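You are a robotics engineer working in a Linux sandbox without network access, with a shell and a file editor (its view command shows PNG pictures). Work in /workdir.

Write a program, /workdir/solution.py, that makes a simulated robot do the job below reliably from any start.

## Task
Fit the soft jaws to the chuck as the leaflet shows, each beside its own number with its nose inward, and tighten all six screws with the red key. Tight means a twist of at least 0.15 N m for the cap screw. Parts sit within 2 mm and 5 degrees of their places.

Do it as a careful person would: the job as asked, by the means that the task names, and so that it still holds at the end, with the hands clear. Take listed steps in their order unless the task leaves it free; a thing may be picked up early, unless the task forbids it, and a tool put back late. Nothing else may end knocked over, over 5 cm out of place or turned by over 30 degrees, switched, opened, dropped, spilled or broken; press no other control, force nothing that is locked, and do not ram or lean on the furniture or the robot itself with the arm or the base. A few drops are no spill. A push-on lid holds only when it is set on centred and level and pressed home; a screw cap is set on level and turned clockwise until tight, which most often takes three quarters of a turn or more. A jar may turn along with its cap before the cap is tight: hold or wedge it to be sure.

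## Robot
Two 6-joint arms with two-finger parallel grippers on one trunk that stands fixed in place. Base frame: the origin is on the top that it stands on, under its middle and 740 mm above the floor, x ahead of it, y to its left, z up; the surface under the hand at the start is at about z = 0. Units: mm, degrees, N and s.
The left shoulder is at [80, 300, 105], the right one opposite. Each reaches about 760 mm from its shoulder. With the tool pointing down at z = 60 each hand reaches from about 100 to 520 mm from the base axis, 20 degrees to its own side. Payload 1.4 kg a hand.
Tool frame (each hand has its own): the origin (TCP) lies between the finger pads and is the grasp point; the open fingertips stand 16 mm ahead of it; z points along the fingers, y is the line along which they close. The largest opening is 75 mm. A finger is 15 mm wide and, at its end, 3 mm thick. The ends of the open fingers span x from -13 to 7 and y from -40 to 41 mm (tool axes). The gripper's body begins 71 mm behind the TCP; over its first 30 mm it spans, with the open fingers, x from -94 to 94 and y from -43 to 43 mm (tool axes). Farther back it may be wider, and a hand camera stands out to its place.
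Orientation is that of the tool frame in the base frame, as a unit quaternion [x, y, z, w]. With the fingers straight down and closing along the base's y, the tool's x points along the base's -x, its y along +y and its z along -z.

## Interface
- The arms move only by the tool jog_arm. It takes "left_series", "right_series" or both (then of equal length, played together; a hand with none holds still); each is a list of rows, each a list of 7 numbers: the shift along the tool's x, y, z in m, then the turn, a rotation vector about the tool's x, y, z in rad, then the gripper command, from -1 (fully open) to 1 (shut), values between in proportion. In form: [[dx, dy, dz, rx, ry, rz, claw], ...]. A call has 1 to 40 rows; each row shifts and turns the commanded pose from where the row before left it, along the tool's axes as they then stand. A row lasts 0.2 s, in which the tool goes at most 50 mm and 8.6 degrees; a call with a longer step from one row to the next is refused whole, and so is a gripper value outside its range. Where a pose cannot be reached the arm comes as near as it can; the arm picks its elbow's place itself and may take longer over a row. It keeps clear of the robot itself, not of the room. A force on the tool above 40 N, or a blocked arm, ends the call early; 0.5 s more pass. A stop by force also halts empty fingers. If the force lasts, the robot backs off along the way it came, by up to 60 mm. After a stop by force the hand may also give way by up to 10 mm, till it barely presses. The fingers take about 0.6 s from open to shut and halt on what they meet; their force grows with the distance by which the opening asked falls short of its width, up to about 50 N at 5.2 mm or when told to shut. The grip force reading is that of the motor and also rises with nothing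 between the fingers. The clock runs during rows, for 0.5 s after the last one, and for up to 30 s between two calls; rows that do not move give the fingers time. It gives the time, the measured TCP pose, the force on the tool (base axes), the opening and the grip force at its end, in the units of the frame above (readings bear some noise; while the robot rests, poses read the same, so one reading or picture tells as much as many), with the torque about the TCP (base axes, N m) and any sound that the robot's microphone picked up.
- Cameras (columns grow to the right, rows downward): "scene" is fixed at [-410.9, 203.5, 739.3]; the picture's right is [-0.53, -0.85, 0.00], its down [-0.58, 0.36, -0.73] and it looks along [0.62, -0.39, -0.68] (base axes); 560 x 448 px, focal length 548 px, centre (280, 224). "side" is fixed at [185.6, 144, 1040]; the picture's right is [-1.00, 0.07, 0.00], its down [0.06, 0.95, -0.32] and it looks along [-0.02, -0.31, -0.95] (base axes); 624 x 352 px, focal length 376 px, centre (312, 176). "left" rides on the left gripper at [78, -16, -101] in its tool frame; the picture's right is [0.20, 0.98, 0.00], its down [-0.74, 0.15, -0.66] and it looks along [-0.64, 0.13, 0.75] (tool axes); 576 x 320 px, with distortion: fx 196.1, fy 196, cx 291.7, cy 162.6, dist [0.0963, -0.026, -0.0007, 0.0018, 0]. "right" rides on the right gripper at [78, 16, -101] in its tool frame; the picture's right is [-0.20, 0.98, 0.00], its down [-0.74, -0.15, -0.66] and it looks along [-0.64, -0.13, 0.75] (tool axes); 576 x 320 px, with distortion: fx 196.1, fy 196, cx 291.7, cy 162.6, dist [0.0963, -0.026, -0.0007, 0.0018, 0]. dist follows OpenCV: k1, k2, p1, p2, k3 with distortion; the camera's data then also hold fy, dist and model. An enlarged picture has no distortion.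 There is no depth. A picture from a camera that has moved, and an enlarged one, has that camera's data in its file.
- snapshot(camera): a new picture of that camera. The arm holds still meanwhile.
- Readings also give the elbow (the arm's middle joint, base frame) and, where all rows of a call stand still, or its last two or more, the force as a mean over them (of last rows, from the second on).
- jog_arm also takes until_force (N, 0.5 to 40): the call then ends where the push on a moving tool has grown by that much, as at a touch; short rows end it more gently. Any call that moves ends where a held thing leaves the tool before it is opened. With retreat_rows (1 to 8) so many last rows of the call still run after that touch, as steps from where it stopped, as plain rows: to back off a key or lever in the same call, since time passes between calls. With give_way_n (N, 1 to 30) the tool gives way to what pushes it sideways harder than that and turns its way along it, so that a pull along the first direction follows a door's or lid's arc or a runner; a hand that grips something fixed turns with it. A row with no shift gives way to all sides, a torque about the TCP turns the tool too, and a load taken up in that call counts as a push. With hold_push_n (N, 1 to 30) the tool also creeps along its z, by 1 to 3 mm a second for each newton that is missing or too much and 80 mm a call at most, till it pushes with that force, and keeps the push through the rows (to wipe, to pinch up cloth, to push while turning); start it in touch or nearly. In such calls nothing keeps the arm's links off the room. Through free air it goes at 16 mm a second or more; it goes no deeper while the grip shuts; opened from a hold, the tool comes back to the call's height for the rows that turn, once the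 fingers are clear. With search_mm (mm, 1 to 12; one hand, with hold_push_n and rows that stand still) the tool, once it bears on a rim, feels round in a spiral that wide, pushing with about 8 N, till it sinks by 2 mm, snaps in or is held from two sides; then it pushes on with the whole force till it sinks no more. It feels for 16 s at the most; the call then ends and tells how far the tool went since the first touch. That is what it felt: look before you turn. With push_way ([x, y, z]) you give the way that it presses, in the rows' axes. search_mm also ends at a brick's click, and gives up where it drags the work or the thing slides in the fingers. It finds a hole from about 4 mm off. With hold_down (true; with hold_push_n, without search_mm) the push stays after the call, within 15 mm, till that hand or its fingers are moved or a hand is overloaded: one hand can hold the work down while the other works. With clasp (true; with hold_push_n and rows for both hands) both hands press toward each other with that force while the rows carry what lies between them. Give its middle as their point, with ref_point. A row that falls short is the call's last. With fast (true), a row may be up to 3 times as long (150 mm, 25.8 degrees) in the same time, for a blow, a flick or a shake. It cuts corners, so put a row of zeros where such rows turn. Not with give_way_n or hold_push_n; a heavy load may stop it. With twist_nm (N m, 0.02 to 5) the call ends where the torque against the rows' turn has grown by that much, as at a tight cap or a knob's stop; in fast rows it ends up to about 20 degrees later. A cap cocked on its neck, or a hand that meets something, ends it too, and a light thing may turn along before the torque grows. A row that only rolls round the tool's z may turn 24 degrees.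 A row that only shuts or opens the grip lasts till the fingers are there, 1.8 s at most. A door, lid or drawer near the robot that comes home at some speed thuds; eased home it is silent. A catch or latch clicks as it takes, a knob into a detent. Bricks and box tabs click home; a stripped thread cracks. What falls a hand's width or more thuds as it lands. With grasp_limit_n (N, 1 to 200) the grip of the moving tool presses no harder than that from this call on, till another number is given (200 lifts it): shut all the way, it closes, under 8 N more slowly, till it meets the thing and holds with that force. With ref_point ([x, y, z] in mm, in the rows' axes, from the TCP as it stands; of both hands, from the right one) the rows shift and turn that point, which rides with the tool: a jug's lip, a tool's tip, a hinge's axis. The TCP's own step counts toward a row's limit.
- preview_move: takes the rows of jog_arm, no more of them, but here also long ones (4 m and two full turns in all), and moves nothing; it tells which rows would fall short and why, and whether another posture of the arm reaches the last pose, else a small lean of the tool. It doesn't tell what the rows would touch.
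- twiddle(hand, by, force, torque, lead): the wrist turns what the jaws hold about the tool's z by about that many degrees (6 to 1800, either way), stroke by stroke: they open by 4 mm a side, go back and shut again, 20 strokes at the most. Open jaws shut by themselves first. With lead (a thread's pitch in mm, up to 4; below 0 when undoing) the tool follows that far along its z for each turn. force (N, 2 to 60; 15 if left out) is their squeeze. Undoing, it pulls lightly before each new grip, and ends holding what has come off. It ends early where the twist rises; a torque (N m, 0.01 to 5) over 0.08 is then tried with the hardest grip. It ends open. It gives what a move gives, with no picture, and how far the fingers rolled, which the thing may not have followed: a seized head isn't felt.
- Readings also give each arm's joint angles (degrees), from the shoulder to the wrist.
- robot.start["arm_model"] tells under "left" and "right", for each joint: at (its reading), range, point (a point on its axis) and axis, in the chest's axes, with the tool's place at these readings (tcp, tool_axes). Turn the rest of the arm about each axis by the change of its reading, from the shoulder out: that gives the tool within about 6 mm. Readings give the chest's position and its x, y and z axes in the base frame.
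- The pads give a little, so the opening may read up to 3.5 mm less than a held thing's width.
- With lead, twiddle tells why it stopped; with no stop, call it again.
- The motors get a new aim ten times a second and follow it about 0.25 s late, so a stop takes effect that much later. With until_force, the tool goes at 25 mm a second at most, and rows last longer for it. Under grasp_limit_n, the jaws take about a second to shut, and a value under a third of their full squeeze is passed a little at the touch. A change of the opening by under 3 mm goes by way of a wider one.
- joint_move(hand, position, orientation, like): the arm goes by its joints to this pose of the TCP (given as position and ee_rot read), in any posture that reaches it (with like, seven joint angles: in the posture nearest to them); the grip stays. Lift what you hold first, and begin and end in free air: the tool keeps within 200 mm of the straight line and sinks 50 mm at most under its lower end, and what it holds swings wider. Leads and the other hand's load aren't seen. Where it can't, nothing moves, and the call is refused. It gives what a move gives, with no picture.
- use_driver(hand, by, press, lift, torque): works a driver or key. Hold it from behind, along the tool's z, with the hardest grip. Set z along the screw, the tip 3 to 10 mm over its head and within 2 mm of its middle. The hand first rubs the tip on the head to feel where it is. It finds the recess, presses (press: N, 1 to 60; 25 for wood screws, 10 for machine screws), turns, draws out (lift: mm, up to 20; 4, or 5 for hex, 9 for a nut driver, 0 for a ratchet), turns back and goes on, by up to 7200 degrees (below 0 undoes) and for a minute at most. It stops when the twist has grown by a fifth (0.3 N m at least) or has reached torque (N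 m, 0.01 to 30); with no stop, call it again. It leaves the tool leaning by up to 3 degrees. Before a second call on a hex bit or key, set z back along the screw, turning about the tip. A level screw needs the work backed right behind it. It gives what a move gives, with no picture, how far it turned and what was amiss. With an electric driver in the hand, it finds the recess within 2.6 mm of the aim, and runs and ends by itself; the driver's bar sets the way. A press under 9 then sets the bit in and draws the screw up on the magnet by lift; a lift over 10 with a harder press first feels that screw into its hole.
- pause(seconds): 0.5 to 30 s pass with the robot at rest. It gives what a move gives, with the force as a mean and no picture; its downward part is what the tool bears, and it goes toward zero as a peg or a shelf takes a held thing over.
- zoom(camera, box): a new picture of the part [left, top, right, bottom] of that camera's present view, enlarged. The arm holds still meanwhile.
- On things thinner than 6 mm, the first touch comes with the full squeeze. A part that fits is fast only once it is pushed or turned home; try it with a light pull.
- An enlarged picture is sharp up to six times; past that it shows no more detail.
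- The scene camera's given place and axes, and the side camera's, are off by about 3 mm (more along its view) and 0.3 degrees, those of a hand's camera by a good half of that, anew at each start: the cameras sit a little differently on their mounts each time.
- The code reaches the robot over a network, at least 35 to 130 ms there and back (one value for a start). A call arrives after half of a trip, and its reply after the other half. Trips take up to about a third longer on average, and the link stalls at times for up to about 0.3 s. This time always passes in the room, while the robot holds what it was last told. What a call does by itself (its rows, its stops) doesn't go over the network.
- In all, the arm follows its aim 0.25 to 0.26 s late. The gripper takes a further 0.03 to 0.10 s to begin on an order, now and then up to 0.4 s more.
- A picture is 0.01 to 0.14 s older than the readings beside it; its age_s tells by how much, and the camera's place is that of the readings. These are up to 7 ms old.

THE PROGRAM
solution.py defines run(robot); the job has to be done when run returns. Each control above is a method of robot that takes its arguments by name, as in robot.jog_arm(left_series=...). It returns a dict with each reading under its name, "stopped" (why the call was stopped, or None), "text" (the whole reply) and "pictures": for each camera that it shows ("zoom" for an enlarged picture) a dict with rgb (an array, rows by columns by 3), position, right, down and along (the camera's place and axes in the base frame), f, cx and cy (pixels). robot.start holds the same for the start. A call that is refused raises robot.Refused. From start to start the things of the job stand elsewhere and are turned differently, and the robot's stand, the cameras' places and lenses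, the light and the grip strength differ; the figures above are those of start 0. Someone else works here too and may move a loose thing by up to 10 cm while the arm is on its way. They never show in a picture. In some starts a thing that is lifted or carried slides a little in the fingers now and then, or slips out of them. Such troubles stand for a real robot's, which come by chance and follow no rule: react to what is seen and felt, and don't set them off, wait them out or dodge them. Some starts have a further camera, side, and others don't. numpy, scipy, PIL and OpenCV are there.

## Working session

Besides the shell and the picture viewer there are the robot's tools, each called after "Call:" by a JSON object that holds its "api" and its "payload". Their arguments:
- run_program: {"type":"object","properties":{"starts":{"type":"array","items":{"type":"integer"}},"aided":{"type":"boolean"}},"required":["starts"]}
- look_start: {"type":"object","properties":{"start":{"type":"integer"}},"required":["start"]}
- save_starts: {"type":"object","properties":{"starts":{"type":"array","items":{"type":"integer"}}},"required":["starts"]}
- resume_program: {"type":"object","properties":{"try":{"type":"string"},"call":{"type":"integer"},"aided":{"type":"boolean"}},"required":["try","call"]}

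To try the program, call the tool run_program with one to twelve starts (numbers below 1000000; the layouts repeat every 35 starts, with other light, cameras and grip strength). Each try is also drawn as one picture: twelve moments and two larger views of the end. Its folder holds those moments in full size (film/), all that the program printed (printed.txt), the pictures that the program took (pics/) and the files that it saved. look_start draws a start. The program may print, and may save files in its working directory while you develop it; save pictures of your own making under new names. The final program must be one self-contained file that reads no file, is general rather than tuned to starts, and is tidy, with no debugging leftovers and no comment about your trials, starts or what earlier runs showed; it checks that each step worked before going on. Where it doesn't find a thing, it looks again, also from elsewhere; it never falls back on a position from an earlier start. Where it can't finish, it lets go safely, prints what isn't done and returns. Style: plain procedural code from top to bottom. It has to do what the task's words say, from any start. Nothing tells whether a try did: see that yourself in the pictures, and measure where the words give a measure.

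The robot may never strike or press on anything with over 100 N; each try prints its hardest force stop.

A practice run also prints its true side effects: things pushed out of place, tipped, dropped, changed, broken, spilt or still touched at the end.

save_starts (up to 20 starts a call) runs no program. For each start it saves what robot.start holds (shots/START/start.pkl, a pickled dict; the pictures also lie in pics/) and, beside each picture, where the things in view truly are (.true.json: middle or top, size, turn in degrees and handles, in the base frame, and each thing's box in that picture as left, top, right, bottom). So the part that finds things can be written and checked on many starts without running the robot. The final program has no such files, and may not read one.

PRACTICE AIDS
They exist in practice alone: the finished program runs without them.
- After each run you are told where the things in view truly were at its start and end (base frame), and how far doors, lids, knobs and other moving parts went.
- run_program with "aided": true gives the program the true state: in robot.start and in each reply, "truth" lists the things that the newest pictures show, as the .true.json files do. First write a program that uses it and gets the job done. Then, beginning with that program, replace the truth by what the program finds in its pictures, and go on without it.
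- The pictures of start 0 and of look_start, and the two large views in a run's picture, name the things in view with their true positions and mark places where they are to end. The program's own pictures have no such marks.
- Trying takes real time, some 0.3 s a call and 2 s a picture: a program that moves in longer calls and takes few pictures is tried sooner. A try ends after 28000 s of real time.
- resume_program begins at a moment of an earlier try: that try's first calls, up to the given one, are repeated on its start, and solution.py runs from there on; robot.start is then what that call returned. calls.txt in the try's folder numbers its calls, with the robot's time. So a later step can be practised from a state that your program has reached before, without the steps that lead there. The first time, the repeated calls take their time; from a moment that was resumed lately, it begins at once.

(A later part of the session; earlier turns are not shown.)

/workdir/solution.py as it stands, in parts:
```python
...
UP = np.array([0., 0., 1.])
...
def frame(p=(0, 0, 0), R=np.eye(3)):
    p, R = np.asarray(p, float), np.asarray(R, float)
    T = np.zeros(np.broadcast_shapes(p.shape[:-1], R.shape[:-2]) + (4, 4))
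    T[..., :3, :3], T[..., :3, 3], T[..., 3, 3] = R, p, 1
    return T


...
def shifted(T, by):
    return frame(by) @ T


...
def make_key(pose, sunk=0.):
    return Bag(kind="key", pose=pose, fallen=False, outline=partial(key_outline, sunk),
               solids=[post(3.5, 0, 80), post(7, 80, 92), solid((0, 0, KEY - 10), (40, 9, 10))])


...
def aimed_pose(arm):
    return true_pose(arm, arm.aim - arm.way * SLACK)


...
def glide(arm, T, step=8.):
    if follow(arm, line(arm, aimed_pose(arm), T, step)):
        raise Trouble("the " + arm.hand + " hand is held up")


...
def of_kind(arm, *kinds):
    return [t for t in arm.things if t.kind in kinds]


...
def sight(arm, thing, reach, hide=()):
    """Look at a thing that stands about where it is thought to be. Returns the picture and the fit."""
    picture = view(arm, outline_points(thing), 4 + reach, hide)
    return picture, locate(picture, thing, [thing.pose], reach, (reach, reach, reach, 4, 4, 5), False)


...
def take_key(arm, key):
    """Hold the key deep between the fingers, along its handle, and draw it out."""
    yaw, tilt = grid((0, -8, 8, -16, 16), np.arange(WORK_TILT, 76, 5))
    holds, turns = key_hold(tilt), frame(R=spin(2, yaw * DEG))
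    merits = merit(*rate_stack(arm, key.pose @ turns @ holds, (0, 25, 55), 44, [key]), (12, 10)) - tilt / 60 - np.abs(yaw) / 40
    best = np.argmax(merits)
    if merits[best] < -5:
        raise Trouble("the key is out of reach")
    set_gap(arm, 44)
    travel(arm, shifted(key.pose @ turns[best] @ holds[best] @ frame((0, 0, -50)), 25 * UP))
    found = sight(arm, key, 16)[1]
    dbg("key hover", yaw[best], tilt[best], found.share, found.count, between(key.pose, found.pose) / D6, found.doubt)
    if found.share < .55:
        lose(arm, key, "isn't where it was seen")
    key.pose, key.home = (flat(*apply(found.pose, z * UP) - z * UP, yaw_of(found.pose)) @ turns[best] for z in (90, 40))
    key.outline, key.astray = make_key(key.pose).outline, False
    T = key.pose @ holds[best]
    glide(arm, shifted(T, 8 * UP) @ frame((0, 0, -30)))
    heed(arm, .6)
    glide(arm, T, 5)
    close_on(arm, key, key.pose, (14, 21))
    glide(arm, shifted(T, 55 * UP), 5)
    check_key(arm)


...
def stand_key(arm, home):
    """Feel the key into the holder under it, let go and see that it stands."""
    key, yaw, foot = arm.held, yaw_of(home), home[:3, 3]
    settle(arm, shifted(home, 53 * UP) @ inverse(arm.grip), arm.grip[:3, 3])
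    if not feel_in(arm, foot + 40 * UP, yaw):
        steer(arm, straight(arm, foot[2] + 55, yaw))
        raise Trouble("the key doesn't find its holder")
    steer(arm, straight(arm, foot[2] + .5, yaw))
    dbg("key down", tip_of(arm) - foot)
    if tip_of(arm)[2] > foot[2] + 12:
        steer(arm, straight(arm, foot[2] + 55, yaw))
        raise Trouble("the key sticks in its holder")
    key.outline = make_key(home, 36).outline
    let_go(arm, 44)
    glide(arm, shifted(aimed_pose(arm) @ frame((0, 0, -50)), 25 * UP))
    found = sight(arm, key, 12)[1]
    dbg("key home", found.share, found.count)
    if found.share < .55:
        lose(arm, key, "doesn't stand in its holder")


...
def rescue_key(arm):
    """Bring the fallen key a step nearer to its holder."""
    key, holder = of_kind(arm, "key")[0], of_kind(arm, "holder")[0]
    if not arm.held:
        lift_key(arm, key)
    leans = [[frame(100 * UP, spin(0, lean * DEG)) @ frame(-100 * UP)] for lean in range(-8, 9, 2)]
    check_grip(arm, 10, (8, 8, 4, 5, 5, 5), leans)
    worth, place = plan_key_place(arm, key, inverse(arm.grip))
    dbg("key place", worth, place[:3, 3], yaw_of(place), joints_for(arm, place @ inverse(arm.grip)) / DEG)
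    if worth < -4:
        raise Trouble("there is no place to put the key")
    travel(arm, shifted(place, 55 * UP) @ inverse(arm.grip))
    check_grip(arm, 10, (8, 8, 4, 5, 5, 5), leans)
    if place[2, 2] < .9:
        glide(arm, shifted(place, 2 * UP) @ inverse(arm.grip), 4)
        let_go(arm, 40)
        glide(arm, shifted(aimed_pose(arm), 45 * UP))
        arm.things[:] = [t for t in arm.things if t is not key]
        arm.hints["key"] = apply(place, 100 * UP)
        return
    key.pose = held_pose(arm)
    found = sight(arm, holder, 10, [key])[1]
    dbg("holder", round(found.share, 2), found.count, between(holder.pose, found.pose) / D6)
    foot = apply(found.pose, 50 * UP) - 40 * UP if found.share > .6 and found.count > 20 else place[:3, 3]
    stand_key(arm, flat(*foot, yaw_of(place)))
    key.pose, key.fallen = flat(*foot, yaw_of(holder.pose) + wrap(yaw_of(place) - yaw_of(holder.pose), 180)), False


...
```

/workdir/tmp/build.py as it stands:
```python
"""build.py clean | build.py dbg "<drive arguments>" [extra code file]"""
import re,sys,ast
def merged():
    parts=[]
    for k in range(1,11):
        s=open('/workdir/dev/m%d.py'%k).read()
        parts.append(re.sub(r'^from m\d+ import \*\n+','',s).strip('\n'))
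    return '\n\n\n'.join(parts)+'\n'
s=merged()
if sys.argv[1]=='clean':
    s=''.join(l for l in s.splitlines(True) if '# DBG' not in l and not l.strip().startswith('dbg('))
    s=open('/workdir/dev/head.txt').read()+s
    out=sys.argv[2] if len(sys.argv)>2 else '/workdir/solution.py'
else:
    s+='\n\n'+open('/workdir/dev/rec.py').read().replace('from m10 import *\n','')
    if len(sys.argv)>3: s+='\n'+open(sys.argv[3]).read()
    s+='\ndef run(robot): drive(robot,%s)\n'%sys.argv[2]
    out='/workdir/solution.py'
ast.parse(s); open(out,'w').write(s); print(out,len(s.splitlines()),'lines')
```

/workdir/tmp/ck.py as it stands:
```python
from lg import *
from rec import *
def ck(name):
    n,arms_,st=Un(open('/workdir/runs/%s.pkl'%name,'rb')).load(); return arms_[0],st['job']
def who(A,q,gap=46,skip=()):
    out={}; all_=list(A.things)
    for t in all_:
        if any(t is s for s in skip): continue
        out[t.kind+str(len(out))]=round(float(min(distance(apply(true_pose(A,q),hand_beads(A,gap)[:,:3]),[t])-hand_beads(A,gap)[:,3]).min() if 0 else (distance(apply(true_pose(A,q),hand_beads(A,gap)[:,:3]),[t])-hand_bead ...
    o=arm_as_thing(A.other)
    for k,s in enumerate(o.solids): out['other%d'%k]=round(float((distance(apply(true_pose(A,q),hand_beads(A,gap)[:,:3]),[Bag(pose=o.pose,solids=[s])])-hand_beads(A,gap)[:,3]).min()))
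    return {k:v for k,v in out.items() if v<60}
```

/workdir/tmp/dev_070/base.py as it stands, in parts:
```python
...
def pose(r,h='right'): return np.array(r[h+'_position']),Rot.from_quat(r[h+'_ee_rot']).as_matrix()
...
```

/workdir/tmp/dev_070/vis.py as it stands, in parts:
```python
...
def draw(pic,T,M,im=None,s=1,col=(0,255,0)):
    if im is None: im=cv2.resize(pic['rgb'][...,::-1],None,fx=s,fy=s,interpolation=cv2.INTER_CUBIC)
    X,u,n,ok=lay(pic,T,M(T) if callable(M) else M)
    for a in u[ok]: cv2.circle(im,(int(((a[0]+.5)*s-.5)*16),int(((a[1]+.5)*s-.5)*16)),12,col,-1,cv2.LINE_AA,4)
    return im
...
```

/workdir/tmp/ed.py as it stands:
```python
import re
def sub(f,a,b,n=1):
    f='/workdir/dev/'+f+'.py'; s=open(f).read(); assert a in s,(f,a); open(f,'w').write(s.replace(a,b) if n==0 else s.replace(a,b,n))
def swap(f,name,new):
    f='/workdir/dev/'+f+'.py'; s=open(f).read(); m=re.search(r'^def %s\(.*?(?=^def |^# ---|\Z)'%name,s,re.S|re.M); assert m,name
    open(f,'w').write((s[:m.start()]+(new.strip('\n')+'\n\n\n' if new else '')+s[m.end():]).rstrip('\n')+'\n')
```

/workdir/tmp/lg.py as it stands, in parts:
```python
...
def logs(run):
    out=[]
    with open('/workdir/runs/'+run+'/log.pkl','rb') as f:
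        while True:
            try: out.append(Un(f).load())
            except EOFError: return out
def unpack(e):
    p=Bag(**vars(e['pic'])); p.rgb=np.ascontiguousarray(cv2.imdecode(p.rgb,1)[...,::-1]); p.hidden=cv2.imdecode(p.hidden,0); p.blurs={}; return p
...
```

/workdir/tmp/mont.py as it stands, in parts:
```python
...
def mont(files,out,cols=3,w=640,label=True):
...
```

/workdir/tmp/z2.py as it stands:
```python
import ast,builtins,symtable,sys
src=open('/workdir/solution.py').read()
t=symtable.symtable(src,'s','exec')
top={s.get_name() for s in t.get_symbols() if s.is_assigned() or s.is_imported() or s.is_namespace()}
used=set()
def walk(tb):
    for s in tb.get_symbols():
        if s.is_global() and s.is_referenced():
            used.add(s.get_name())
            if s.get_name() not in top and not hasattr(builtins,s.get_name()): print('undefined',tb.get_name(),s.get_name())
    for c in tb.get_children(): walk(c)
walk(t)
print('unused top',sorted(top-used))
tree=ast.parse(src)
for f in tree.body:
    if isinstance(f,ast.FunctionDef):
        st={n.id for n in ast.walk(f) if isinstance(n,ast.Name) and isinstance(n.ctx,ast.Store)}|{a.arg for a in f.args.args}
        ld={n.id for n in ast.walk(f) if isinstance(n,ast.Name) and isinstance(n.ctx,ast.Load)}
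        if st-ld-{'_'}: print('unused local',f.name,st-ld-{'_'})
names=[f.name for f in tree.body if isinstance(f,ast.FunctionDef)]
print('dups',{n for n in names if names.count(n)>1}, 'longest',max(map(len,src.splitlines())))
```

```bash
cd /workdir/tmp; cat lg.py | head -30; python - <<'E'
from ck import *
ims=[]
for run,cond in (('073_start65',lambda e:e['tag']=='holder'),('073_start101',lambda e:e['tag']=='key' and 137<e['call']<141),('073_start116',lambda e:e['tag']=='key' and 147<=e['call']<158)):
    L=[e for e in logs(run) if cond(e)]
    for e in L[:(2 if run[-2:]!='16' else 5)]:
        p=unpack(e); ims.append(draw(p,[(e['pose'],e['outline'])],gamma=.75,text='%s %d %.2f'%(run,e['call'],e['share'])))
mont(ims[:9],'/workdir/tmp/a.jpg',3,560)
E
```

```text
from fake import *
import sys
from rec import Un
def logs(run):
    out=[]
    with open('/workdir/runs/'+run+'/log.pkl','rb') as f:
        while True:
            try: out.append(Un(f).load())
            except EOFError: return out
def unpack(e):
    p=Bag(**vars(e['pic'])); p.rgb=np.ascontiguousarray(cv2.imdecode(p.rgb,1)[...,::-1]); p.hidden=cv2.imdecode(p.hidden,0); p.blurs={}; return p
def show(sel,cols=3):
    mont([draw(unpack(e),[(e['pose'],e['outline'])] if e['outline'] is not None else [],text='%d %s %.2f'%(e['call'],e['tag'],e.get('share',0)),gamma=.75) for e in sel],'/workdir/tmp/a.jpg',cols,min(576,1750//cols))
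if __name__=='__main__':
    # usage: lg.py RUN "cond on c (call), t (tag), s (share)" cols
    sel=[e for e in logs(sys.argv[1]) if eval(sys.argv[2],dict(c=e['call'],t=e['tag'],s=e.get('share',0)))]
    print(len(sel)); show(sel[:20],int(sys.argv[3]) if len(sys.argv)>3 else 3)
```

View /workdir/tmp/a.jpg

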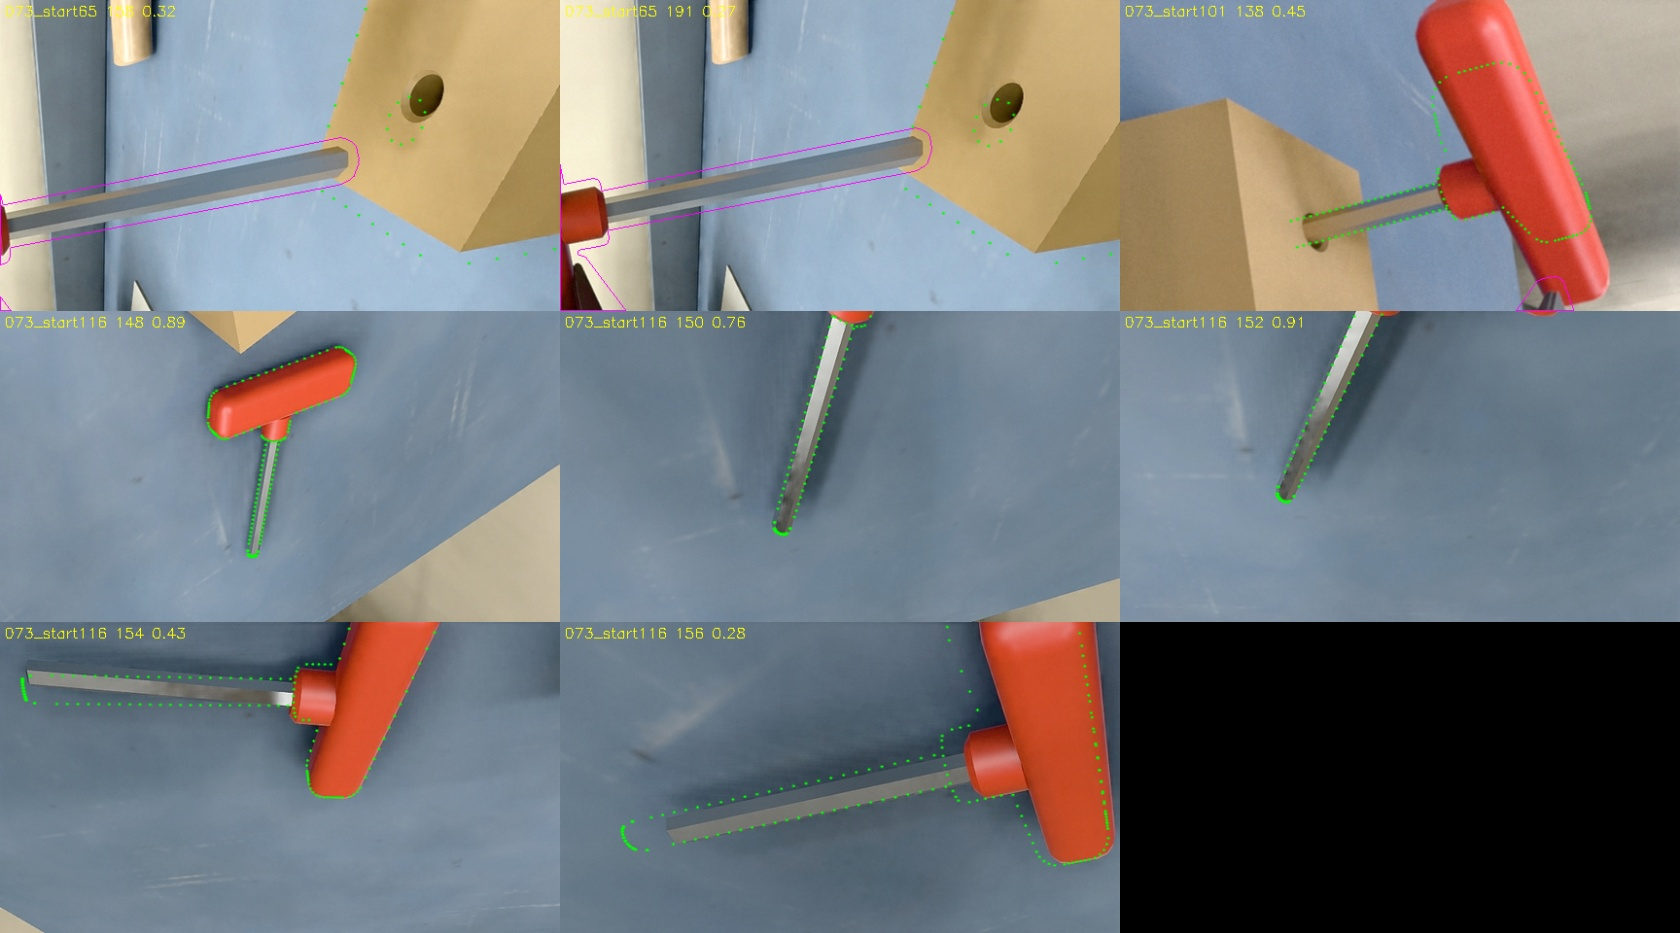

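```bash
cd /workdir/tmp; cat > z15.py <<'E'
from ed import *
sub('m7','''    key.outline, key.astray = make_key(key.pose).outline, False
''','''    key.outline, key.astray = make_key(key.pose).outline, False
    of_kind(arm, "holder")[0].pose[:2, 3] = key.home[:2, 3]
''')
sub('m7','found = sight(arm, holder, 10, [key])[1]','found = sight(arm, holder, 16, [key])[1]')
sub('m7','''    glide(arm, shifted(aimed_pose(arm) @ frame((0, 0, -50)), 25 * UP))
    found = sight(arm, key, 12)[1]''','''    glide(arm, shifted(aimed_pose(arm) @ frame((0, 0, -50)), 25 * UP * (not key.fallen)))
    found = sight(arm, key, 12)[1]''')
E
python z15.py; python build.py clean; python z2.py; diff clean_070.py ../solution.py | grep -c '^[<>]'; diff clean_070.py ../solution.py | cut -c1-190 | head -330
```

```text
/workdir/solution.py 2459 lines
unused top ['run']
unused local tighten_a_screw {'job'}
dups set() longest 173
193
607c607
<     return Bag(kind="screw", pose=pose, sunk=sunk, placed=False, tries=0, berth=-4 * (pose[2, 2] < .5),
---
>     return Bag(kind="screw", pose=pose, sunk=sunk, placed=False, tries=0, berth=-4 * (abs(pose[2, 2]) < .5),
629a630,634
> def fallen_key_outline(eye):
>     """The whole key. Its tip counts threefold, as little else tells how the shaft leans."""
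>     return np.vstack([key_outline(1, eye)] + 3 * [drum(eye, 3.2, 0, 4, ANY, 1, (1, 0), .5)])
> 
> 
631c636,646
<     return Bag(kind="key", pose=pose, outline=partial(key_outline, sunk), solids=[post(3.5, 0, 80), post(7, 80, 92), solid((0, 0, KEY - 10), (40, 9, 10))])
---
>     return Bag(kind="key", pose=pose, fallen=False, outline=partial(key_outline, sunk),
>                solids=[post(3.5, 0, 80), post(7, 80, 92), solid((0, 0, KEY - 10), (40, 9, 10))])
> 
> 
> def fallen_keys(place, yaw, rise):
>     """Poses of a key whose handle rests on the table at this place, and whose shaft rises by so many degrees."""
>     return frame(place * [1, 1, 0] + 9.5 * UP, spin(2, yaw * DEG) @ spin(0, (90 + rise) * DEG)) @ frame(-100 * UP)
> 
> 
> def holder_outline(eye):
>     return np.vstack([rounded_box(eye, 25 * UP, np.full(3, 24.8), .5, TAN, (8, 8, 8))[:96], ring(50 * UP, 5, DARK, 10)])
635c650
<     return Bag(kind="holder", pose=key.pose @ frame(-10 * UP), solids=[solid((0, 0, 22), (24, 24, 23))])
---
>     return Bag(kind="holder", pose=key.pose @ frame(-10 * UP), outline=holder_outline, solids=[solid((0, 0, 22), (24, 24, 23))])
1258a1274,1295
> def above_table(picture, pose):
>     """A fallen key's pose, brought nearer along the line of sight if its handle would lie too low."""
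>     handle = apply(pose, 100 * UP)
>     return shifted(pose, at_height(picture, project(picture, handle), max(handle[2], 8)) - handle)
> 
> 
> def spot_lost_key(arm, picture):
>     """Look for the key in its holder, then on the table: lying, leaning or standing on its handle."""
>     if spot_key(arm, picture):
>         return True
>     for point in suspects(arm, picture, peaks(picture, RED, 4., 8, 8), 15, 520, ("chuck", "jaw"))[:3] if of_kind(arm, "holder") else ():
>         close, key = view(arm, box_about(point, 95, -15, 50), 2, of_kind(arm, "jaw")), make_key(np.eye(4))
>         key.outline, key.fallen = fallen_key_outline, True
>         guesses = [fallen_keys(point, np.arange(0, 360, 10), rise) for rise in (-3, 20, 45, 70, 90)]
>         found = max((locate(close, key, poses, 42, (8, 8, 8, 10, 10, 10)) for poses in guesses), key=lambda found: found.count)
>         if found.share > .68 and found.count > 55:
>             key.pose = above_table(close, found.pose)
>             arm.things.append(key)
>             return True
>     return False
> 
> 
1275c1312
<     """The ways in which a screw can stand, lean or lie about this point."""
---
>     """The ways in which a screw can stand on either end, lean or lie about this point."""
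1290c1327
<         screws += [make_screw(frame([*point[:2], z]))] * int(z != BLOCK)
---
>         screws += [make_screw(frame([*point[:2], z])), make_screw(frame([*point[:2], z + SCREW], DOWNWARD))] * int(z != BLOCK)
1323c1360,1361
<     for upright, views, colour, least in ((True, pictures, DARK, .55), (False, lifted, DARK, .55), (True, pictures, ANY, .75), (False, pictures, ANY, .75)):
---
>     for upright, views, colour, least in ((1, pictures, DARK, .55), (0, lifted, DARK, .55), (-1, lifted, DARK, .68),
>                                           (1, pictures, ANY, .75), (0, pictures, ANY, .75)):
1325c1363
<         for screw in [make_screw(s.pose, s.sunk) for s in screws if (s.pose[2, 2] > .99) == upright and best[0] < (.85 if colour is DARK else .7)]:
---
>         for screw in [make_screw(s.pose, s.sunk) for s in screws if int(s.pose[2, 2] / .99) == upright and best[0] < (.85 if colour is DARK else .7)]:
1495a1534,1540
> def open_spots(arm, thing):
>     """The ten roomiest places for the thing on the table, within easy reach and not far from it."""
>     spots = np.r_[arm.base, 0] + polar(*grid(range(305, 441, 45), range(-25, 46, 7)))
>     place = tip_of(arm) if arm.held else thing.pose[:3, 3]
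>     return spots[np.argsort(np.linalg.norm(spots - place, axis=1) / 12 - distance(spots, [t for t in arm.things if t is not thing]))][:10]
> 
> 
1575a1621
>     of_kind(arm, "holder")[0].pose[:2, 3] = key.home[:2, 3]
1626d1671
<     yaw, foot = yaw_of(home), home[:3, 3]
1634a1680,1685
>     stand_key(arm, home)
> 
> 
> def stand_key(arm, home):
>     """Feel the key into the holder under it, let go and see that it stands."""
>     key, yaw, foot = arm.held, yaw_of(home), home[:3, 3]
1645c1696
<     glide(arm, shifted(aimed_pose(arm) @ frame((0, 0, -50)), 25 * UP))
---
>     glide(arm, shifted(aimed_pose(arm) @ frame((0, 0, -50)), 25 * UP * (not key.fallen)))
1650a1702,1784
> def plan_key_place(arm, key, hold):
>     """Where to bring a fallen key so held, as (merit, pose): held by its handle, to its holder; else to the open table."""
>     holder = of_kind(arm, "holder")[0]
>     if hold[2, 3] > 80:
>         turns = np.add(*grid((0, 180), range(-50, 51, 10)))
>         poses = holder.pose @ frame(10 * UP, spin(2, turns * DEG))
>         awkward = np.abs(wrap(turns, 180)) / 60 + 9 * (np.abs(wrap(yaw_of(holder.pose) + turns - bearing_of(arm, holder.pose[:3, 3]), 180)) > 50)
>     else:
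>         spots, (k, turns, rise) = open_spots(arm, key), grid(range(4), range(0, 360, 20), (0, 25, 45))
>         poses = fallen_keys(spots[k.astype(int)], bearing_of(arm, spots.T)[k.astype(int)] + turns, rise)
>         beads = apply(poses, np.array([[0., 0, 0], [0, 0, 50], [-40, 0, 100], [40, 0, 100]])) * [1, 1, 0]
>         awkward = np.abs(np.cos(turns * DEG)) / 2 + rise / 150 + 1 - np.minimum(distance(beads, [t for t in arm.things if t is not key]).min(1) / 45, 1)
>     merits = merit(*rate_stack(arm, poses @ hold, (0, 55), 40, [key, holder], -8))
>     best = np.argmax(merits - awkward)
>     return merits[best] - awkward[best] / 2, poses[best]
> 
> 
> def plan_key_lift(arm, key):
>     """The best hold on a fallen key, and the opening for it: above and under one end of its handle, or failing that on its shaft."""
>     end, tilt = grid((0, 180), (0, 15, 30, 40, 50, -15))
>     flats, angle, height = grid(range(30, 360, 60), np.r_[-160:-39:8, 88:161:8], (40, 22))
>     for points, R, gap in ((polar(25, end, 100), spin(0, -90 * DEG) @ facing(end, tilt), 36), (height[:, None] * UP, facing(flats, angle), 26)):
>         holds = frame(points - R @ [0, 0, 10.5], R)
>         merits = merit(*rate_stack(arm, key.pose @ holds, (0, 50), gap, [key], -8)) + holds[:, 2, 3] / 200
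>         tops = np.argsort(-merits)[:10]
>         merits = [min(merits[k], plan_key_place(arm, key, holds[k])[0]) if merits[k] > 0 else -9 for k in tops]
>         if max(merits) > 0:
>             return holds[tops[np.argmax(merits)]], gap
>     raise Trouble("the fallen key is out of reach")
> 
> 
> def lift_key(arm, key):
>     """Look at the fallen key from several sides, and pick it up."""
>     set_gap(arm, 44)
>     pictures = []
>     for _ in vantages(arm, middle_of(key) * [1, 1, 0] + 55 * UP):
>         picture, found = sight(arm, key, 14, of_kind(arm, "jaw"))
>         if found.share > .55:
>             key.pose, pictures = above_table(picture, found.pose), pictures + [picture]
>     if not pictures:
>         lose(arm, key, "isn't where it was seen")
>     key.pose = above_table(picture, fit(pictures, key.pose, key.outline, (8, 8, 8, 8, 8, 8), reaches=(20, 14, 9, 6, 4)).pose)
>     hold, gap = plan_key_lift(arm, key)
>     travel(arm, shifted(key.pose @ hold, 50 * UP))
>     picture, found = sight(arm, key, 6, of_kind(arm, "jaw"))
>     if found.share < .5:
>         lose(arm, key, "isn't where it was seen")
>     key.pose = above_table(picture, found.pose)
>     T = key.pose @ hold
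>     set_gap(arm, gap)
>     glide(arm, shifted(T, 22 * UP))
>     settle(arm, shifted(T, 22 * UP), (0, 0, 11), 1.)
>     glide(arm, T, 3)
>     close_on(arm, key, key.pose, (15, 25) if hold[2, 3] > 80 else (2, 9))
>     glide(arm, shifted(T, 50 * UP), 5)
> 
> 
> def rescue_key(arm):
>     """Bring the fallen key a step nearer to its holder."""
>     key, holder = of_kind(arm, "key")[0], of_kind(arm, "holder")[0]
>     if not arm.held:
>         lift_key(arm, key)
>     leans = [[frame(100 * UP, spin(0, lean * DEG)) @ frame(-100 * UP)] for lean in range(-8, 9, 2)]
>     check_grip(arm, 10, (8, 8, 4, 5, 5, 5), leans)
>     worth, place = plan_key_place(arm, key, inverse(arm.grip))
>     if worth < -4:
>         raise Trouble("there is no place to put the key")
>     travel(arm, shifted(place, 55 * UP) @ inverse(arm.grip))
>     check_grip(arm, 10, (8, 8, 4, 5, 5, 5), leans)
>     if place[2, 2] < .9:
>         glide(arm, shifted(place, 2 * UP) @ inverse(arm.grip), 4)
>         let_go(arm, 40)
>         glide(arm, shifted(aimed_pose(arm), 45 * UP))
>         arm.things[:] = [t for t in arm.things if t is not key]
>         arm.hints["key"] = apply(place, 100 * UP)
>         return
>     key.pose = held_pose(arm)
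>     found = sight(arm, holder, 16, [key])[1]
>     foot = apply(found.pose, 50 * UP) - 40 * UP if found.share > .6 and found.count > 20 else place[:3, 3]
>     stand_key(arm, flat(*foot, yaw_of(place)))
>     key.pose, key.fallen = flat(*foot, yaw_of(holder.pose) + wrap(yaw_of(place) - yaw_of(holder.pose), 180)), False
> 
> 
1994c2128,2129
<     for shank, angle, askew in zip(*(for_hole if hole else anyhow)):
---
>     upended = grid((True,), (-155, 155, -145, 145, -135), (0,))
>     for shank, angle, askew in zip(*(for_hole if hole else upended if screw.pose[2, 2] < -.9 else anyhow)):
1997c2132
<         put = -9 if 2 - awkward < best[0] or shank and abs(abs(angle) - 95) > 30 else plan_put(arm, hole, hold)[0] if hole else 2
---
>         put = -9 if 2 - awkward < best[0] or shank and abs(angle) < 65 else plan_put(arm, hole, hold)[0] if hole else 2
2127,2130c2262,2266
<     """Put the held screw down in the open: standing if it is held from above, else lying with its head toward the robot."""
<     spots = np.r_[arm.base, 0] + polar(*grid(range(305, 441, 45), range(-25, 46, 7)))
<     spots = spots[np.argsort(np.linalg.norm(spots - tip_of(arm), axis=1) / 12 - distance(spots, [t for t in arm.things if t is not arm.held]))][:10]
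<     way = inverse(arm.grip)[:3, 2]
---
>     """Put the held screw down in the open: standing if it is held from above, else lying with its head toward the robot.
> 
>     One that is held from its tip is left on the rim of its head, to tip over.
>     """
>     spots, way = open_spots(arm, arm.held), inverse(arm.grip)[:3, 2]
2132c2268,2269
<     rest = frame(6 * UP, spin(1, 86 * DEG) @ turned) @ frame(-17.5 * UP) if lying else frame(R=turned)
---
>     rise = (np.arcsin(way[2]) - 24 * DEG) * (way[2] > .67)
>     rest = frame((6 + 18.5 * np.sin(rise)) * UP, spin(1, 86 * DEG + rise) @ turned) @ frame(-17.5 * UP) if lying else frame(R=turned)
2207,2208d2343
<         if not of_kind(arm, "key") and not survey(arm, arm.hints.get("key", job.chuck.pose[:3, 3]), 450, spot_key, 10):
<             raise Trouble("the key isn't found")
2237c2372,2379
<     {"key": put_key, "screw": lay_screw, "jaw": lambda _: set_down(arm, arm.held.stood)}[arm.held.kind](arm)
---
>     if arm.held.kind == "jaw":
>         set_down(arm, arm.held.stood)
>     elif arm.held.kind == "screw":
>         lay_screw(arm)
>     elif arm.held.fallen:
>         rescue_key(arm)
>     else:
>         put_key(arm)
2252a2395,2399
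>     elif not of_kind(arm, "key"):
>         if not survey(arm, arm.hints.get("key", job.chuck.pose[:3, 3]), (250, 450)[job.failures % 2], spot_lost_key, 10):
>             raise Trouble("the key isn't found")
>     elif of_kind(arm, "key")[0].fallen:
>         rescue_key(arm)
2269,2270c2416,2417
<         job.failures += 1
<         going = job.failures < 12
---
>         job.failures, job.mishaps = job.failures + 1, job.mishaps + 1
>         going = job.failures < 12 and job.mishaps < 36
2281c2428
<     return right, Bag(chuck=None, holes=[], failures=0)
---
>     return right, Bag(chuck=None, holes=[], failures=0, mishaps=0)
2298c2445
<     if tight == 6 and of_kind(arm, "key") and not arm.held:
---
>     if tight == 6 and not arm.held and any(not key.fallen for key in of_kind(arm, "key")):
```

```bash
cd /workdir/tmp; cp ../solution.py clean_074.py; rm -rf dev_074; cp -r ../dev dev_074; grep -c "dbg\|DBG\|truth\|open(" ../solution.py
```

```text
0
```

Call:
{"api": "run_program", "payload": {"starts": [175,176,178,180,183,185,187,189,193,194,204,208]}}

```text
start 175: the program ran to its end; ended at 1830 s after 1005 calls; force stops 0; side effects: none; picture: runs/074_start175/film.png
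truly, at the start (base frame, mm): soft jaw middle [39.0, -126.0, 15.0], turned -144.0 degrees; soft jaw middle [42.0, 139.0, 15.0], turned -179.0 degrees; soft jaw middle [192.0, 49.0, 15.0], turned -83.0 degrees; cap screw middle [251.0, -306.0, 18.0], turned 11.0 degrees; cap screw middle [414.0, -322.0, 24.0], turned 45.0 degrees; cap screw middle [418.0, -374.0, 18.0], turned 105.0 degrees; cap screw middle [435.0, -181.0, 18.0], turned -167.0 degrees; cap screw middle [497.0, -248.0, 18.0], turned 69.0 degrees; cap screw middle [548.0, -228.0, 18.0], turned 71.0 degrees; t-handle hex key middle [580.0, -368.0, 65.0], turned -45.0 degrees; chuck leaflet middle [458.0, 91.0, 133.0], turned -54.0 degrees
truly, at the end (base frame, mm): soft jaw middle [312.0, -112.0, 77.0], turned 45.0 degrees; soft jaw middle [234.0, -133.0, 77.0], turned 165.0 degrees; soft jaw middle [291.0, -190.0, 77.0], turned -75.0 degrees; cap screw middle [309.0, -115.0, 76.0], turned 52.0 degrees; cap screw middle [297.0, -211.0, 76.0], turned 102.0 degrees; cap screw middle [290.0, -186.0, 76.0], turned 110.0 degrees; cap screw middle [214.0, -127.0, 76.0], turned -164.0 degrees; cap screw middle [327.0, -97.0, 76.0], turned 86.0 degrees; cap screw middle [239.0, -134.0, 76.0], turned 39.0 degrees
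Done: three jaws are fitted, six screws are tight and the key is back in its holder.

start 176: the program ran to its end; ended at 2029 s after 1181 calls; force stops 0; side effects: none; picture: runs/074_start176/film.png
truly, at the start (base frame, mm): soft jaw middle [199.0, -69.0, 15.0], turned 177.0 degrees; soft jaw middle [184.0, 120.0, 15.0], turned 107.0 degrees; soft jaw middle [295.0, 20.0, 15.0], turned 133.0 degrees; cap screw middle [439.0, -322.0, 16.0], turned -16.0 degrees; cap screw middle [370.0, -396.0, 18.0], turned -167.0 degrees; cap screw middle [433.0, -461.0, 18.0], turned 34.0 degrees; cap screw middle [426.0, -242.0, 18.0], turned -93.0 degrees; cap screw middle [520.0, -286.0, 24.0], turned 45.0 degrees; cap screw middle [646.0, -213.0, 18.0], turned -124.0 degrees; chuck leaflet middle [512.0, 200.0, 133.0], turned -40.0 degrees; t-handle hex key middle [651.0, -368.0, 65.0], turned -45.0 degrees; g clamp middle [233.0, 488.0, 13.0], turned -60.0 degrees
truly, at the end (base frame, mm): soft jaw middle [383.0, -112.0, 77.0], turned 45.0 degrees; soft jaw middle [305.0, -133.0, 77.0], turned 165.0 degrees; soft jaw middle [362.0, -190.0, 77.0], turned -75.0 degrees; cap screw middle [284.0, -127.0, 76.0], turned -117.0 degrees; cap screw middle [309.0, -134.0, 76.0], turned -158.0 degrees; g clamp middle [233.0, 488.0, 13.0], turned -60.0 degrees
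Trying again: there is no place to put a screw down
Done: three jaws are fitted, six screws are tight and the key is back in its holder.

start 178: the program ran to its end; ended at 2178 s after 1232 calls; force stops 0; side effects: none; picture: runs/074_start178/film.png
truly, at the start (base frame, mm): soft jaw middle [183.0, -104.0, 15.0], turned -35.0 degrees; soft jaw middle [273.0, 101.0, 15.0], turned 91.0 degrees; soft jaw middle [293.0, -44.0, 15.0], turned -41.0 degrees; cap screw middle [314.0, -362.0, 18.0], turned 80.0 degrees; cap screw middle [484.0, -494.0, 18.0], turned 58.0 degrees; cap screw middle [535.0, -515.0, 18.0], turned -153.0 degrees; cap screw middle [544.0, -267.0, 18.0], turned 25.0 degrees; cap screw middle [620.0, -341.0, 16.0], turned -44.0 degrees; cap screw middle [648.0, -475.0, 18.0], turned -108.0 degrees; g clamp middle [304.0, 417.0, 13.0], turned -60.0 degrees; chuck leaflet middle [646.0, -69.0, 133.0], turned -52.0 degrees
truly, at the end (base frame, mm): soft jaw middle [453.0, -183.0, 77.0], turned 45.0 degrees; soft jaw middle [376.0, -204.0, 77.0], turned 165.0 degrees; soft jaw middle [433.0, -261.0, 77.0], turned -75.0 degrees; duct tape middle [-14.0, 750.0, 24.0], turned -45.0 degrees; g clamp middle [304.0, 417.0, 13.0], turned -60.0 degrees; electric motor middle [-182.0, 882.0, 56.0], turned -65.0 degrees
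Trying again: the jaw slipped from the fingers
Trying again: the screw is out of reach
Trying again: the screw isn't where it was seen
Done: three jaws are fitted, six screws are tight and the key is back in its holder.

start 180: the program ran to its end; ended at 1914 s after 1077 calls; force stops 0; side effects: none; picture: runs/074_start180/film.png
truly, at the start (base frame, mm): soft jaw middle [226.0, 51.0, 15.0], turned 136.0 degrees; soft jaw middle [139.0, -73.0, 15.0], turned -160.0 degrees; soft jaw middle [263.0, -135.0, 15.0], turned -31.0 degrees; cap screw middle [432.0, -352.0, 18.0], turned -99.0 degrees; cap screw middle [457.0, -466.0, 18.0], turned -104.0 degrees; cap screw middle [485.0, -540.0, 18.0], turned 5.0 degrees; cap screw middle [506.0, -336.0, 18.0], turned -76.0 degrees; cap screw middle [555.0, -392.0, 24.0], turned 45.0 degrees; cap screw middle [600.0, -395.0, 18.0], turned -12.0 degrees; g clamp middle [269.0, 382.0, 13.0], turned -60.0 degrees; chuck leaflet middle [557.0, -5.0, 133.0], turned -32.0 degrees
truly, at the end (base frame, mm): soft jaw middle [418.0, -218.0, 77.0], turned 45.0 degrees; soft jaw middle [340.0, -239.0, 77.0], turned 165.0 degrees; soft jaw middle [397.0, -296.0, 77.0], turned -75.0 degrees; cap screw middle [403.0, -317.0, 76.0], turned -71.0 degrees; cap screw middle [415.0, -221.0, 76.0], turned -72.0 degrees; cap screw middle [433.0, -203.0, 76.0], turned 87.0 degrees; cap screw middle [345.0, -240.0, 76.0], turned -63.0 degrees; cap screw middle [396.0, -292.0, 76.0], turned -27.0 degrees; cap screw middle [320.0, -233.0, 76.0], turned -88.0 degrees; duct tape middle [-49.0, 714.0, 24.0], turned -45.0 degrees; g clamp middle [269.0, 382.0, 13.0], turned -60.0 degrees
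Done: three jaws are fitted, six screws are tight and the key is back in its holder.

start 183: the program ran to its end; ended at 1997 s after 1176 calls; force stops 0; side effects: none; picture: runs/074_start183/film.png
truly, at the start (base frame, mm): soft jaw middle [243.0, -63.0, 15.0], turned -179.0 degrees; soft jaw middle [235.0, 142.0, 15.0], turned -88.0 degrees; soft jaw middle [328.0, -6.0, 15.0], turned -5.0 degrees; cap screw middle [494.0, -349.0, 16.0], turned -41.0 degrees; cap screw middle [455.0, -414.0, 18.0], turned -165.0 degrees; cap screw middle [485.0, -517.0, 18.0], turned -62.0 degrees; cap screw middle [586.0, -221.0, 18.0], turned -146.0 degrees; cap screw middle [590.0, -357.0, 24.0], turned 45.0 degrees; cap screw middle [622.0, -389.0, 24.0], turned 45.0 degrees; g clamp middle [304.0, 417.0, 13.0], turned -60.0 degrees; chuck leaflet middle [691.0, -40.0, 133.0], turned -52.0 degrees
truly, at the end (base frame, mm): soft jaw middle [453.0, -183.0, 77.0], turned 45.0 degrees; soft jaw middle [376.0, -204.0, 77.0], turned 165.0 degrees; soft jaw middle [432.0, -261.0, 77.0], turned -75.0 degrees; cap screw middle [355.0, -198.0, 76.0], turned -68.0 degrees; cap screw middle [450.0, -186.0, 76.0], turned -134.0 degrees; cap screw middle [469.0, -168.0, 76.0], turned 9.0 degrees; cap screw middle [432.0, -256.0, 76.0], turned 94.0 degrees; cap screw middle [380.0, -205.0, 76.0], turned 16.0 degrees; cap screw middle [438.0, -281.0, 76.0], turned -8.0 degrees; duct tape middle [-14.0, 750.0, 24.0], turned -45.0 degrees; g clamp middle [304.0, 417.0, 13.0], turned -60.0 degrees; electric motor middle [-182.0, 882.0, 56.0], turned -65.0 degrees
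Trying again: the jaw isn't where it was seen
Done: three jaws are fitted, six screws are tight and the key is back in its holder.

start 185: the program ran to its end; ended at 2029 s after 1172 calls; force stops 0; side effects: none; picture: runs/074_start185/film.png
truly, at the start (base frame, mm): soft jaw middle [179.0, -55.0, 15.0], turned 9.0 degrees; soft jaw middle [299.0, 149.0, 15.0], turned -88.0 degrees; soft jaw middle [332.0, -8.0, 15.0], turned 70.0 degrees; cap screw middle [435.0, -296.0, 18.0], turned 115.0 degrees; cap screw middle [439.0, -400.0, 18.0], turned -147.0 degrees; cap screw middle [431.0, -509.0, 18.0], turned -39.0 degrees; cap screw middle [549.0, -173.0, 18.0], turned -169.0 degrees; cap screw middle [536.0, -235.0, 18.0], turned 63.0 degrees; cap screw middle [587.0, -354.0, 24.0], turned 45.0 degrees; g clamp middle [269.0, 453.0, 13.0], turned -60.0 degrees; t-handle hex key middle [686.0, -403.0, 65.0], turned -45.0 degrees; chuck leaflet middle [643.0, 2.0, 133.0], turned -55.0 degrees
truly, at the end (base frame, mm): soft jaw middle [418.0, -147.0, 77.0], turned 45.0 degrees; soft jaw middle [341.0, -168.0, 77.0], turned 165.0 degrees; soft jaw middle [397.0, -225.0, 77.0], turned -75.0 degrees; cap screw middle [396.0, -221.0, 76.0], turned 122.0 degrees; cap screw middle [433.0, -132.0, 76.0], turned -160.0 degrees; cap screw middle [345.0, -169.0, 76.0], turned -72.0 degrees; cap screw middle [403.0, -246.0, 76.0], turned 170.0 degrees; cap screw middle [415.0, -151.0, 76.0], turned 60.0 degrees; cap screw middle [320.0, -163.0, 76.0], turned 27.0 degrees; g clamp middle [269.0, 453.0, 13.0], turned -60.0 degrees
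Done: three jaws are fitted, six screws are tight and the key is back in its holder.

start 187: the program ran to its end; ended at 2034 s after 1171 calls; force stops 0; side effects: none; picture: runs/074_start187/film.png
truly, at the start (base frame, mm): soft jaw middle [101.0, -97.0, 15.0], turned -33.0 degrees; soft jaw middle [107.0, 5.0, 15.0], turned 58.0 degrees; soft jaw middle [190.0, -62.0, 15.0], turned -7.0 degrees; cap screw middle [355.0, -423.0, 18.0], turned -22.0 degrees; cap screw middle [441.0, -391.0, 18.0], turned 135.0 degrees; cap screw middle [437.0, -482.0, 18.0], turned 159.0 degrees; cap screw middle [436.0, -267.0, 18.0], turned 171.0 degrees; cap screw middle [490.0, -457.0, 18.0], turned 164.0 degrees; cap screw middle [573.0, -338.0, 18.0], turned -19.0 degrees; g clamp middle [198.0, 453.0, 13.0], turned -60.0 degrees; t-handle hex key middle [615.0, -403.0, 65.0], turned -45.0 degrees; chuck leaflet middle [535.0, -39.0, 133.0], turned -52.0 degrees
truly, at the end (base frame, mm): soft jaw middle [347.0, -147.0, 77.0], turned 45.0 degrees; soft jaw middle [269.0, -168.0, 77.0], turned 165.0 degrees; soft jaw middle [327.0, -225.0, 77.0], turned -75.0 degrees; g clamp middle [198.0, 453.0, 13.0], turned -60.0 degrees; duct tape middle [-120.0, 785.0, 24.0], turned -45.0 degrees
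Trying again: the key doesn't find its holder
Done: three jaws are fitted, six screws are tight and the key is back in its holder.

start 189: the program ran to its end; ended at 1973 s after 1099 calls; force stops 0; side effects: none; picture: runs/074_start189/film.png
truly, at the start (base frame, mm): soft jaw middle [155.0, 41.0, 15.0], turned -88.0 degrees; soft jaw middle [194.0, 136.0, 15.0], turned -115.0 degrees; soft jaw middle [208.0, -46.0, 15.0], turned 20.0 degrees; cap screw middle [393.0, -226.0, 24.0], turned -168.0 degrees; cap screw middle [484.0, -322.0, 24.0], turned 45.0 degrees; cap screw middle [523.0, -385.0, 18.0], turned -165.0 degrees; cap screw middle [567.0, -207.0, 18.0], turned -114.0 degrees; cap screw middle [519.0, -221.0, 18.0], turned 41.0 degrees; cap screw middle [552.0, -318.0, 24.0], turned 45.0 degrees; t-handle hex key middle [651.0, -368.0, 65.0], turned -45.0 degrees; g clamp middle [233.0, 488.0, 13.0], turned -60.0 degrees; chuck leaflet middle [593.0, 49.0, 133.0], turned -48.0 degrees
truly, at the end (base frame, mm): soft jaw middle [383.0, -112.0, 77.0], turned 45.0 degrees; soft jaw middle [305.0, -133.0, 77.0], turned 165.0 degrees; soft jaw middle [362.0, -190.0, 77.0], turned -75.0 degrees; cap screw middle [309.0, -134.0, 76.0], turned 21.0 degrees; cap screw middle [368.0, -211.0, 76.0], turned 45.0 degrees; cap screw middle [361.0, -186.0, 76.0], turned -28.0 degrees; cap screw middle [380.0, -115.0, 76.0], turned -97.0 degrees; cap screw middle [284.0, -127.0, 76.0], turned 23.0 degrees; cap screw middle [398.0, -97.0, 76.0], turned 34.0 degrees; g clamp middle [233.0, 488.0, 13.0], turned -60.0 degrees; duct tape middle [-85.0, 820.0, 24.0], turned -45.0 degrees
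Trying again: the key can't be brought there
Done: three jaws are fitted, six screws are tight and the key is back in its holder.

start 193: the program ran to its end; ended at 1998 s after 1146 calls; force stops 0; side effects: none; picture: runs/074_start193/film.png
truly, at the start (base frame, mm): soft jaw middle [250.0, 107.0, 15.0], turned 90.0 degrees; soft jaw middle [143.0, 26.0, 15.0], turned -5.0 degrees; soft jaw middle [339.0, -21.0, 15.0], turned 87.0 degrees; cap screw middle [268.0, -391.0, 18.0], turned -107.0 degrees; cap screw middle [520.0, -357.0, 24.0], turned 45.0 degrees; cap screw middle [421.0, -340.0, 18.0], turned -156.0 degrees; cap screw middle [523.0, -125.0, 18.0], turned -105.0 degrees; cap screw middle [584.0, -298.0, 18.0], turned 108.0 degrees; cap screw middle [494.0, -452.0, 18.0], turned -155.0 degrees; g clamp middle [269.0, 453.0, 13.0], turned -60.0 degrees; t-handle hex key middle [686.0, -403.0, 65.0], turned -45.0 degrees; chuck leaflet middle [612.0, 23.0, 133.0], turned -38.0 degrees
truly, at the end (base frame, mm): soft jaw middle [418.0, -148.0, 77.0], turned 45.0 degrees; soft jaw middle [340.0, -168.0, 77.0], turned 165.0 degrees; soft jaw middle [397.0, -225.0, 77.0], turned -75.0 degrees; cap screw middle [433.0, -132.0, 76.0], turned 71.0 degrees; cap screw middle [396.0, -221.0, 76.0], turned -109.0 degrees; duct tape middle [-49.0, 785.0, 24.0], turned -45.0 degrees; g clamp middle [269.0, 453.0, 13.0], turned -60.0 degrees
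Trying again: the jaw slipped from the fingers
Done: three jaws are fitted, six screws are tight and the key is back in its holder.

start 194: the program ran to its end; ended at 2038 s after 1121 calls; force stops 0; side effects: none; picture: runs/074_start194/film.png
truly, at the start (base frame, mm): soft jaw middle [141.0, -20.0, 15.0], turned -37.0 degrees; soft jaw middle [0.0, 105.0, 15.0], turned -10.0 degrees; soft jaw middle [251.0, 111.0, 15.0], turned 5.0 degrees; cap screw middle [395.0, -202.0, 18.0], turned -69.0 degrees; cap screw middle [449.0, -286.0, 24.0], turned 45.0 degrees; cap screw middle [481.0, -318.0, 24.0], turned 45.0 degrees; cap screw middle [410.0, -99.0, 24.0], turned -149.0 degrees; cap screw middle [542.0, -217.0, 18.0], turned -151.0 degrees; cap screw middle [516.0, -283.0, 24.0], turned 45.0 degrees; t-handle hex key middle [615.0, -332.0, 65.0], turned -45.0 degrees; chuck leaflet middle [524.0, -9.0, 133.0], turned -47.0 degrees; g clamp middle [198.0, 523.0, 13.0], turned -60.0 degrees
truly, at the end (base frame, mm): soft jaw middle [347.0, -77.0, 77.0], turned 45.0 degrees; soft jaw middle [270.0, -98.0, 77.0], turned 165.0 degrees; soft jaw middle [326.0, -155.0, 77.0], turned -75.0 degrees; cap screw middle [344.0, -80.0, 76.0], turned -48.0 degrees; cap screw middle [363.0, -62.0, 76.0], turned 68.0 degrees; cap screw middle [332.0, -175.0, 76.0], turned 52.0 degrees; cap screw middle [274.0, -99.0, 76.0], turned -140.0 degrees; cap screw middle [249.0, -92.0, 76.0], turned -142.0 degrees; cap screw middle [326.0, -150.0, 76.0], turned 89.0 degrees; g clamp middle [198.0, 523.0, 13.0], turned -60.0 degrees
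Trying again: the jaw isn't where it was seen
Trying again: the screw is out of reach
Done: three jaws are fitted, six screws are tight and the key is back in its holder.

start 204: the program ran to its end; ended at 1901 s after 1075 calls; force stops 0; side effects: none; picture: runs/074_start204/film.png
truly, at the start (base frame, mm): soft jaw middle [159.0, -128.0, 15.0], turned 65.0 degrees; soft jaw middle [140.0, -42.0, 15.0], turned -169.0 degrees; soft jaw middle [238.0, -40.0, 15.0], turned -142.0 degrees; cap screw middle [430.0, -393.0, 18.0], turned 57.0 degrees; cap screw middle [435.0, -443.0, 18.0], turned -49.0 degrees; cap screw middle [360.0, -500.0, 18.0], turned -155.0 degrees; cap screw middle [584.0, -197.0, 18.0], turned -106.0 degrees; cap screw middle [621.0, -341.0, 18.0], turned 125.0 degrees; cap screw middle [601.0, -286.0, 18.0], turned -71.0 degrees; g clamp middle [304.0, 417.0, 13.0], turned -60.0 degrees; chuck leaflet middle [598.0, 54.0, 133.0], turned -61.0 degrees; t-handle hex key middle [721.0, -438.0, 65.0], turned -45.0 degrees
truly, at the end (base frame, mm): soft jaw middle [453.0, -183.0, 77.0], turned 45.0 degrees; soft jaw middle [376.0, -203.0, 77.0], turned 165.0 degrees; soft jaw middle [433.0, -261.0, 77.0], turned -75.0 degrees; cap screw middle [450.0, -186.0, 76.0], turned 89.0 degrees; cap screw middle [469.0, -168.0, 76.0], turned -45.0 degrees; cap screw middle [438.0, -281.0, 76.0], turned 155.0 degrees; cap screw middle [380.0, -205.0, 76.0], turned 169.0 degrees; cap screw middle [355.0, -198.0, 76.0], turned 56.0 degrees; cap screw middle [432.0, -256.0, 76.0], turned -163.0 degrees; g clamp middle [304.0, 417.0, 13.0], turned -60.0 degrees
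Done: three jaws are fitted, six screws are tight and the key is back in its holder.

start 208: the program ran to its end; ended at 1898 s after 1032 calls; force stops 0; side effects: none; picture: runs/074_start208/film.png
truly, at the start (base frame, mm): soft jaw middle [209.0, 142.0, 15.0], turned -112.0 degrees; soft jaw middle [84.0, 92.0, 15.0], turned -105.0 degrees; soft jaw middle [254.0, 61.0, 15.0], turned 87.0 degrees; cap screw middle [339.0, -268.0, 18.0], turned -123.0 degrees; cap screw middle [414.0, -322.0, 24.0], turned 45.0 degrees; cap screw middle [426.0, -436.0, 18.0], turned -120.0 degrees; cap screw middle [448.0, -202.0, 18.0], turned -117.0 degrees; cap screw middle [500.0, -249.0, 18.0], turned -139.0 degrees; cap screw middle [550.0, -161.0, 18.0], turned -10.0 degrees; t-handle hex key middle [580.0, -368.0, 65.0], turned -45.0 degrees; chuck leaflet middle [507.0, 83.0, 133.0], turned -46.0 degrees
truly, at the end (base frame, mm): soft jaw middle [312.0, -112.0, 77.0], turned 45.0 degrees; soft jaw middle [234.0, -133.0, 77.0], turned 165.0 degrees; soft jaw middle [291.0, -190.0, 77.0], turned -75.0 degrees; cap screw middle [290.0, -186.0, 76.0], turned -67.0 degrees; cap screw middle [327.0, -97.0, 76.0], turned 67.0 degrees; cap screw middle [297.0, -211.0, 76.0], turned -109.0 degrees; cap screw middle [214.0, -127.0, 76.0], turned -112.0 degrees; cap screw middle [309.0, -115.0, 76.0], turned -113.0 degrees; cap screw middle [239.0, -134.0, 76.0], turned -34.0 degrees
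Done: three jaws are fitted, six screws are tight and the key is back in its holder.
```

```bash
cd /workdir/runs; python - <<'E'
from PIL import Image
import glob
print(Image.open('074_start175/film.png').size)
S=[175,176,178,180,183,185,187,189,193,194,204,208]
ims=[Image.open(sorted(glob.glob('074_start%d/film/*.png'%s))[-1]).convert('RGB') for s in S]
print(ims[0].size, sorted(glob.glob('074_start175/film/*.png'))[-3:])
E
```

```text
(1280, 1000)
(640, 400) ['074_start175/film/09_1222s.png', '074_start175/film/10_1511s.png', '074_start175/film/11_1830s.png']
```

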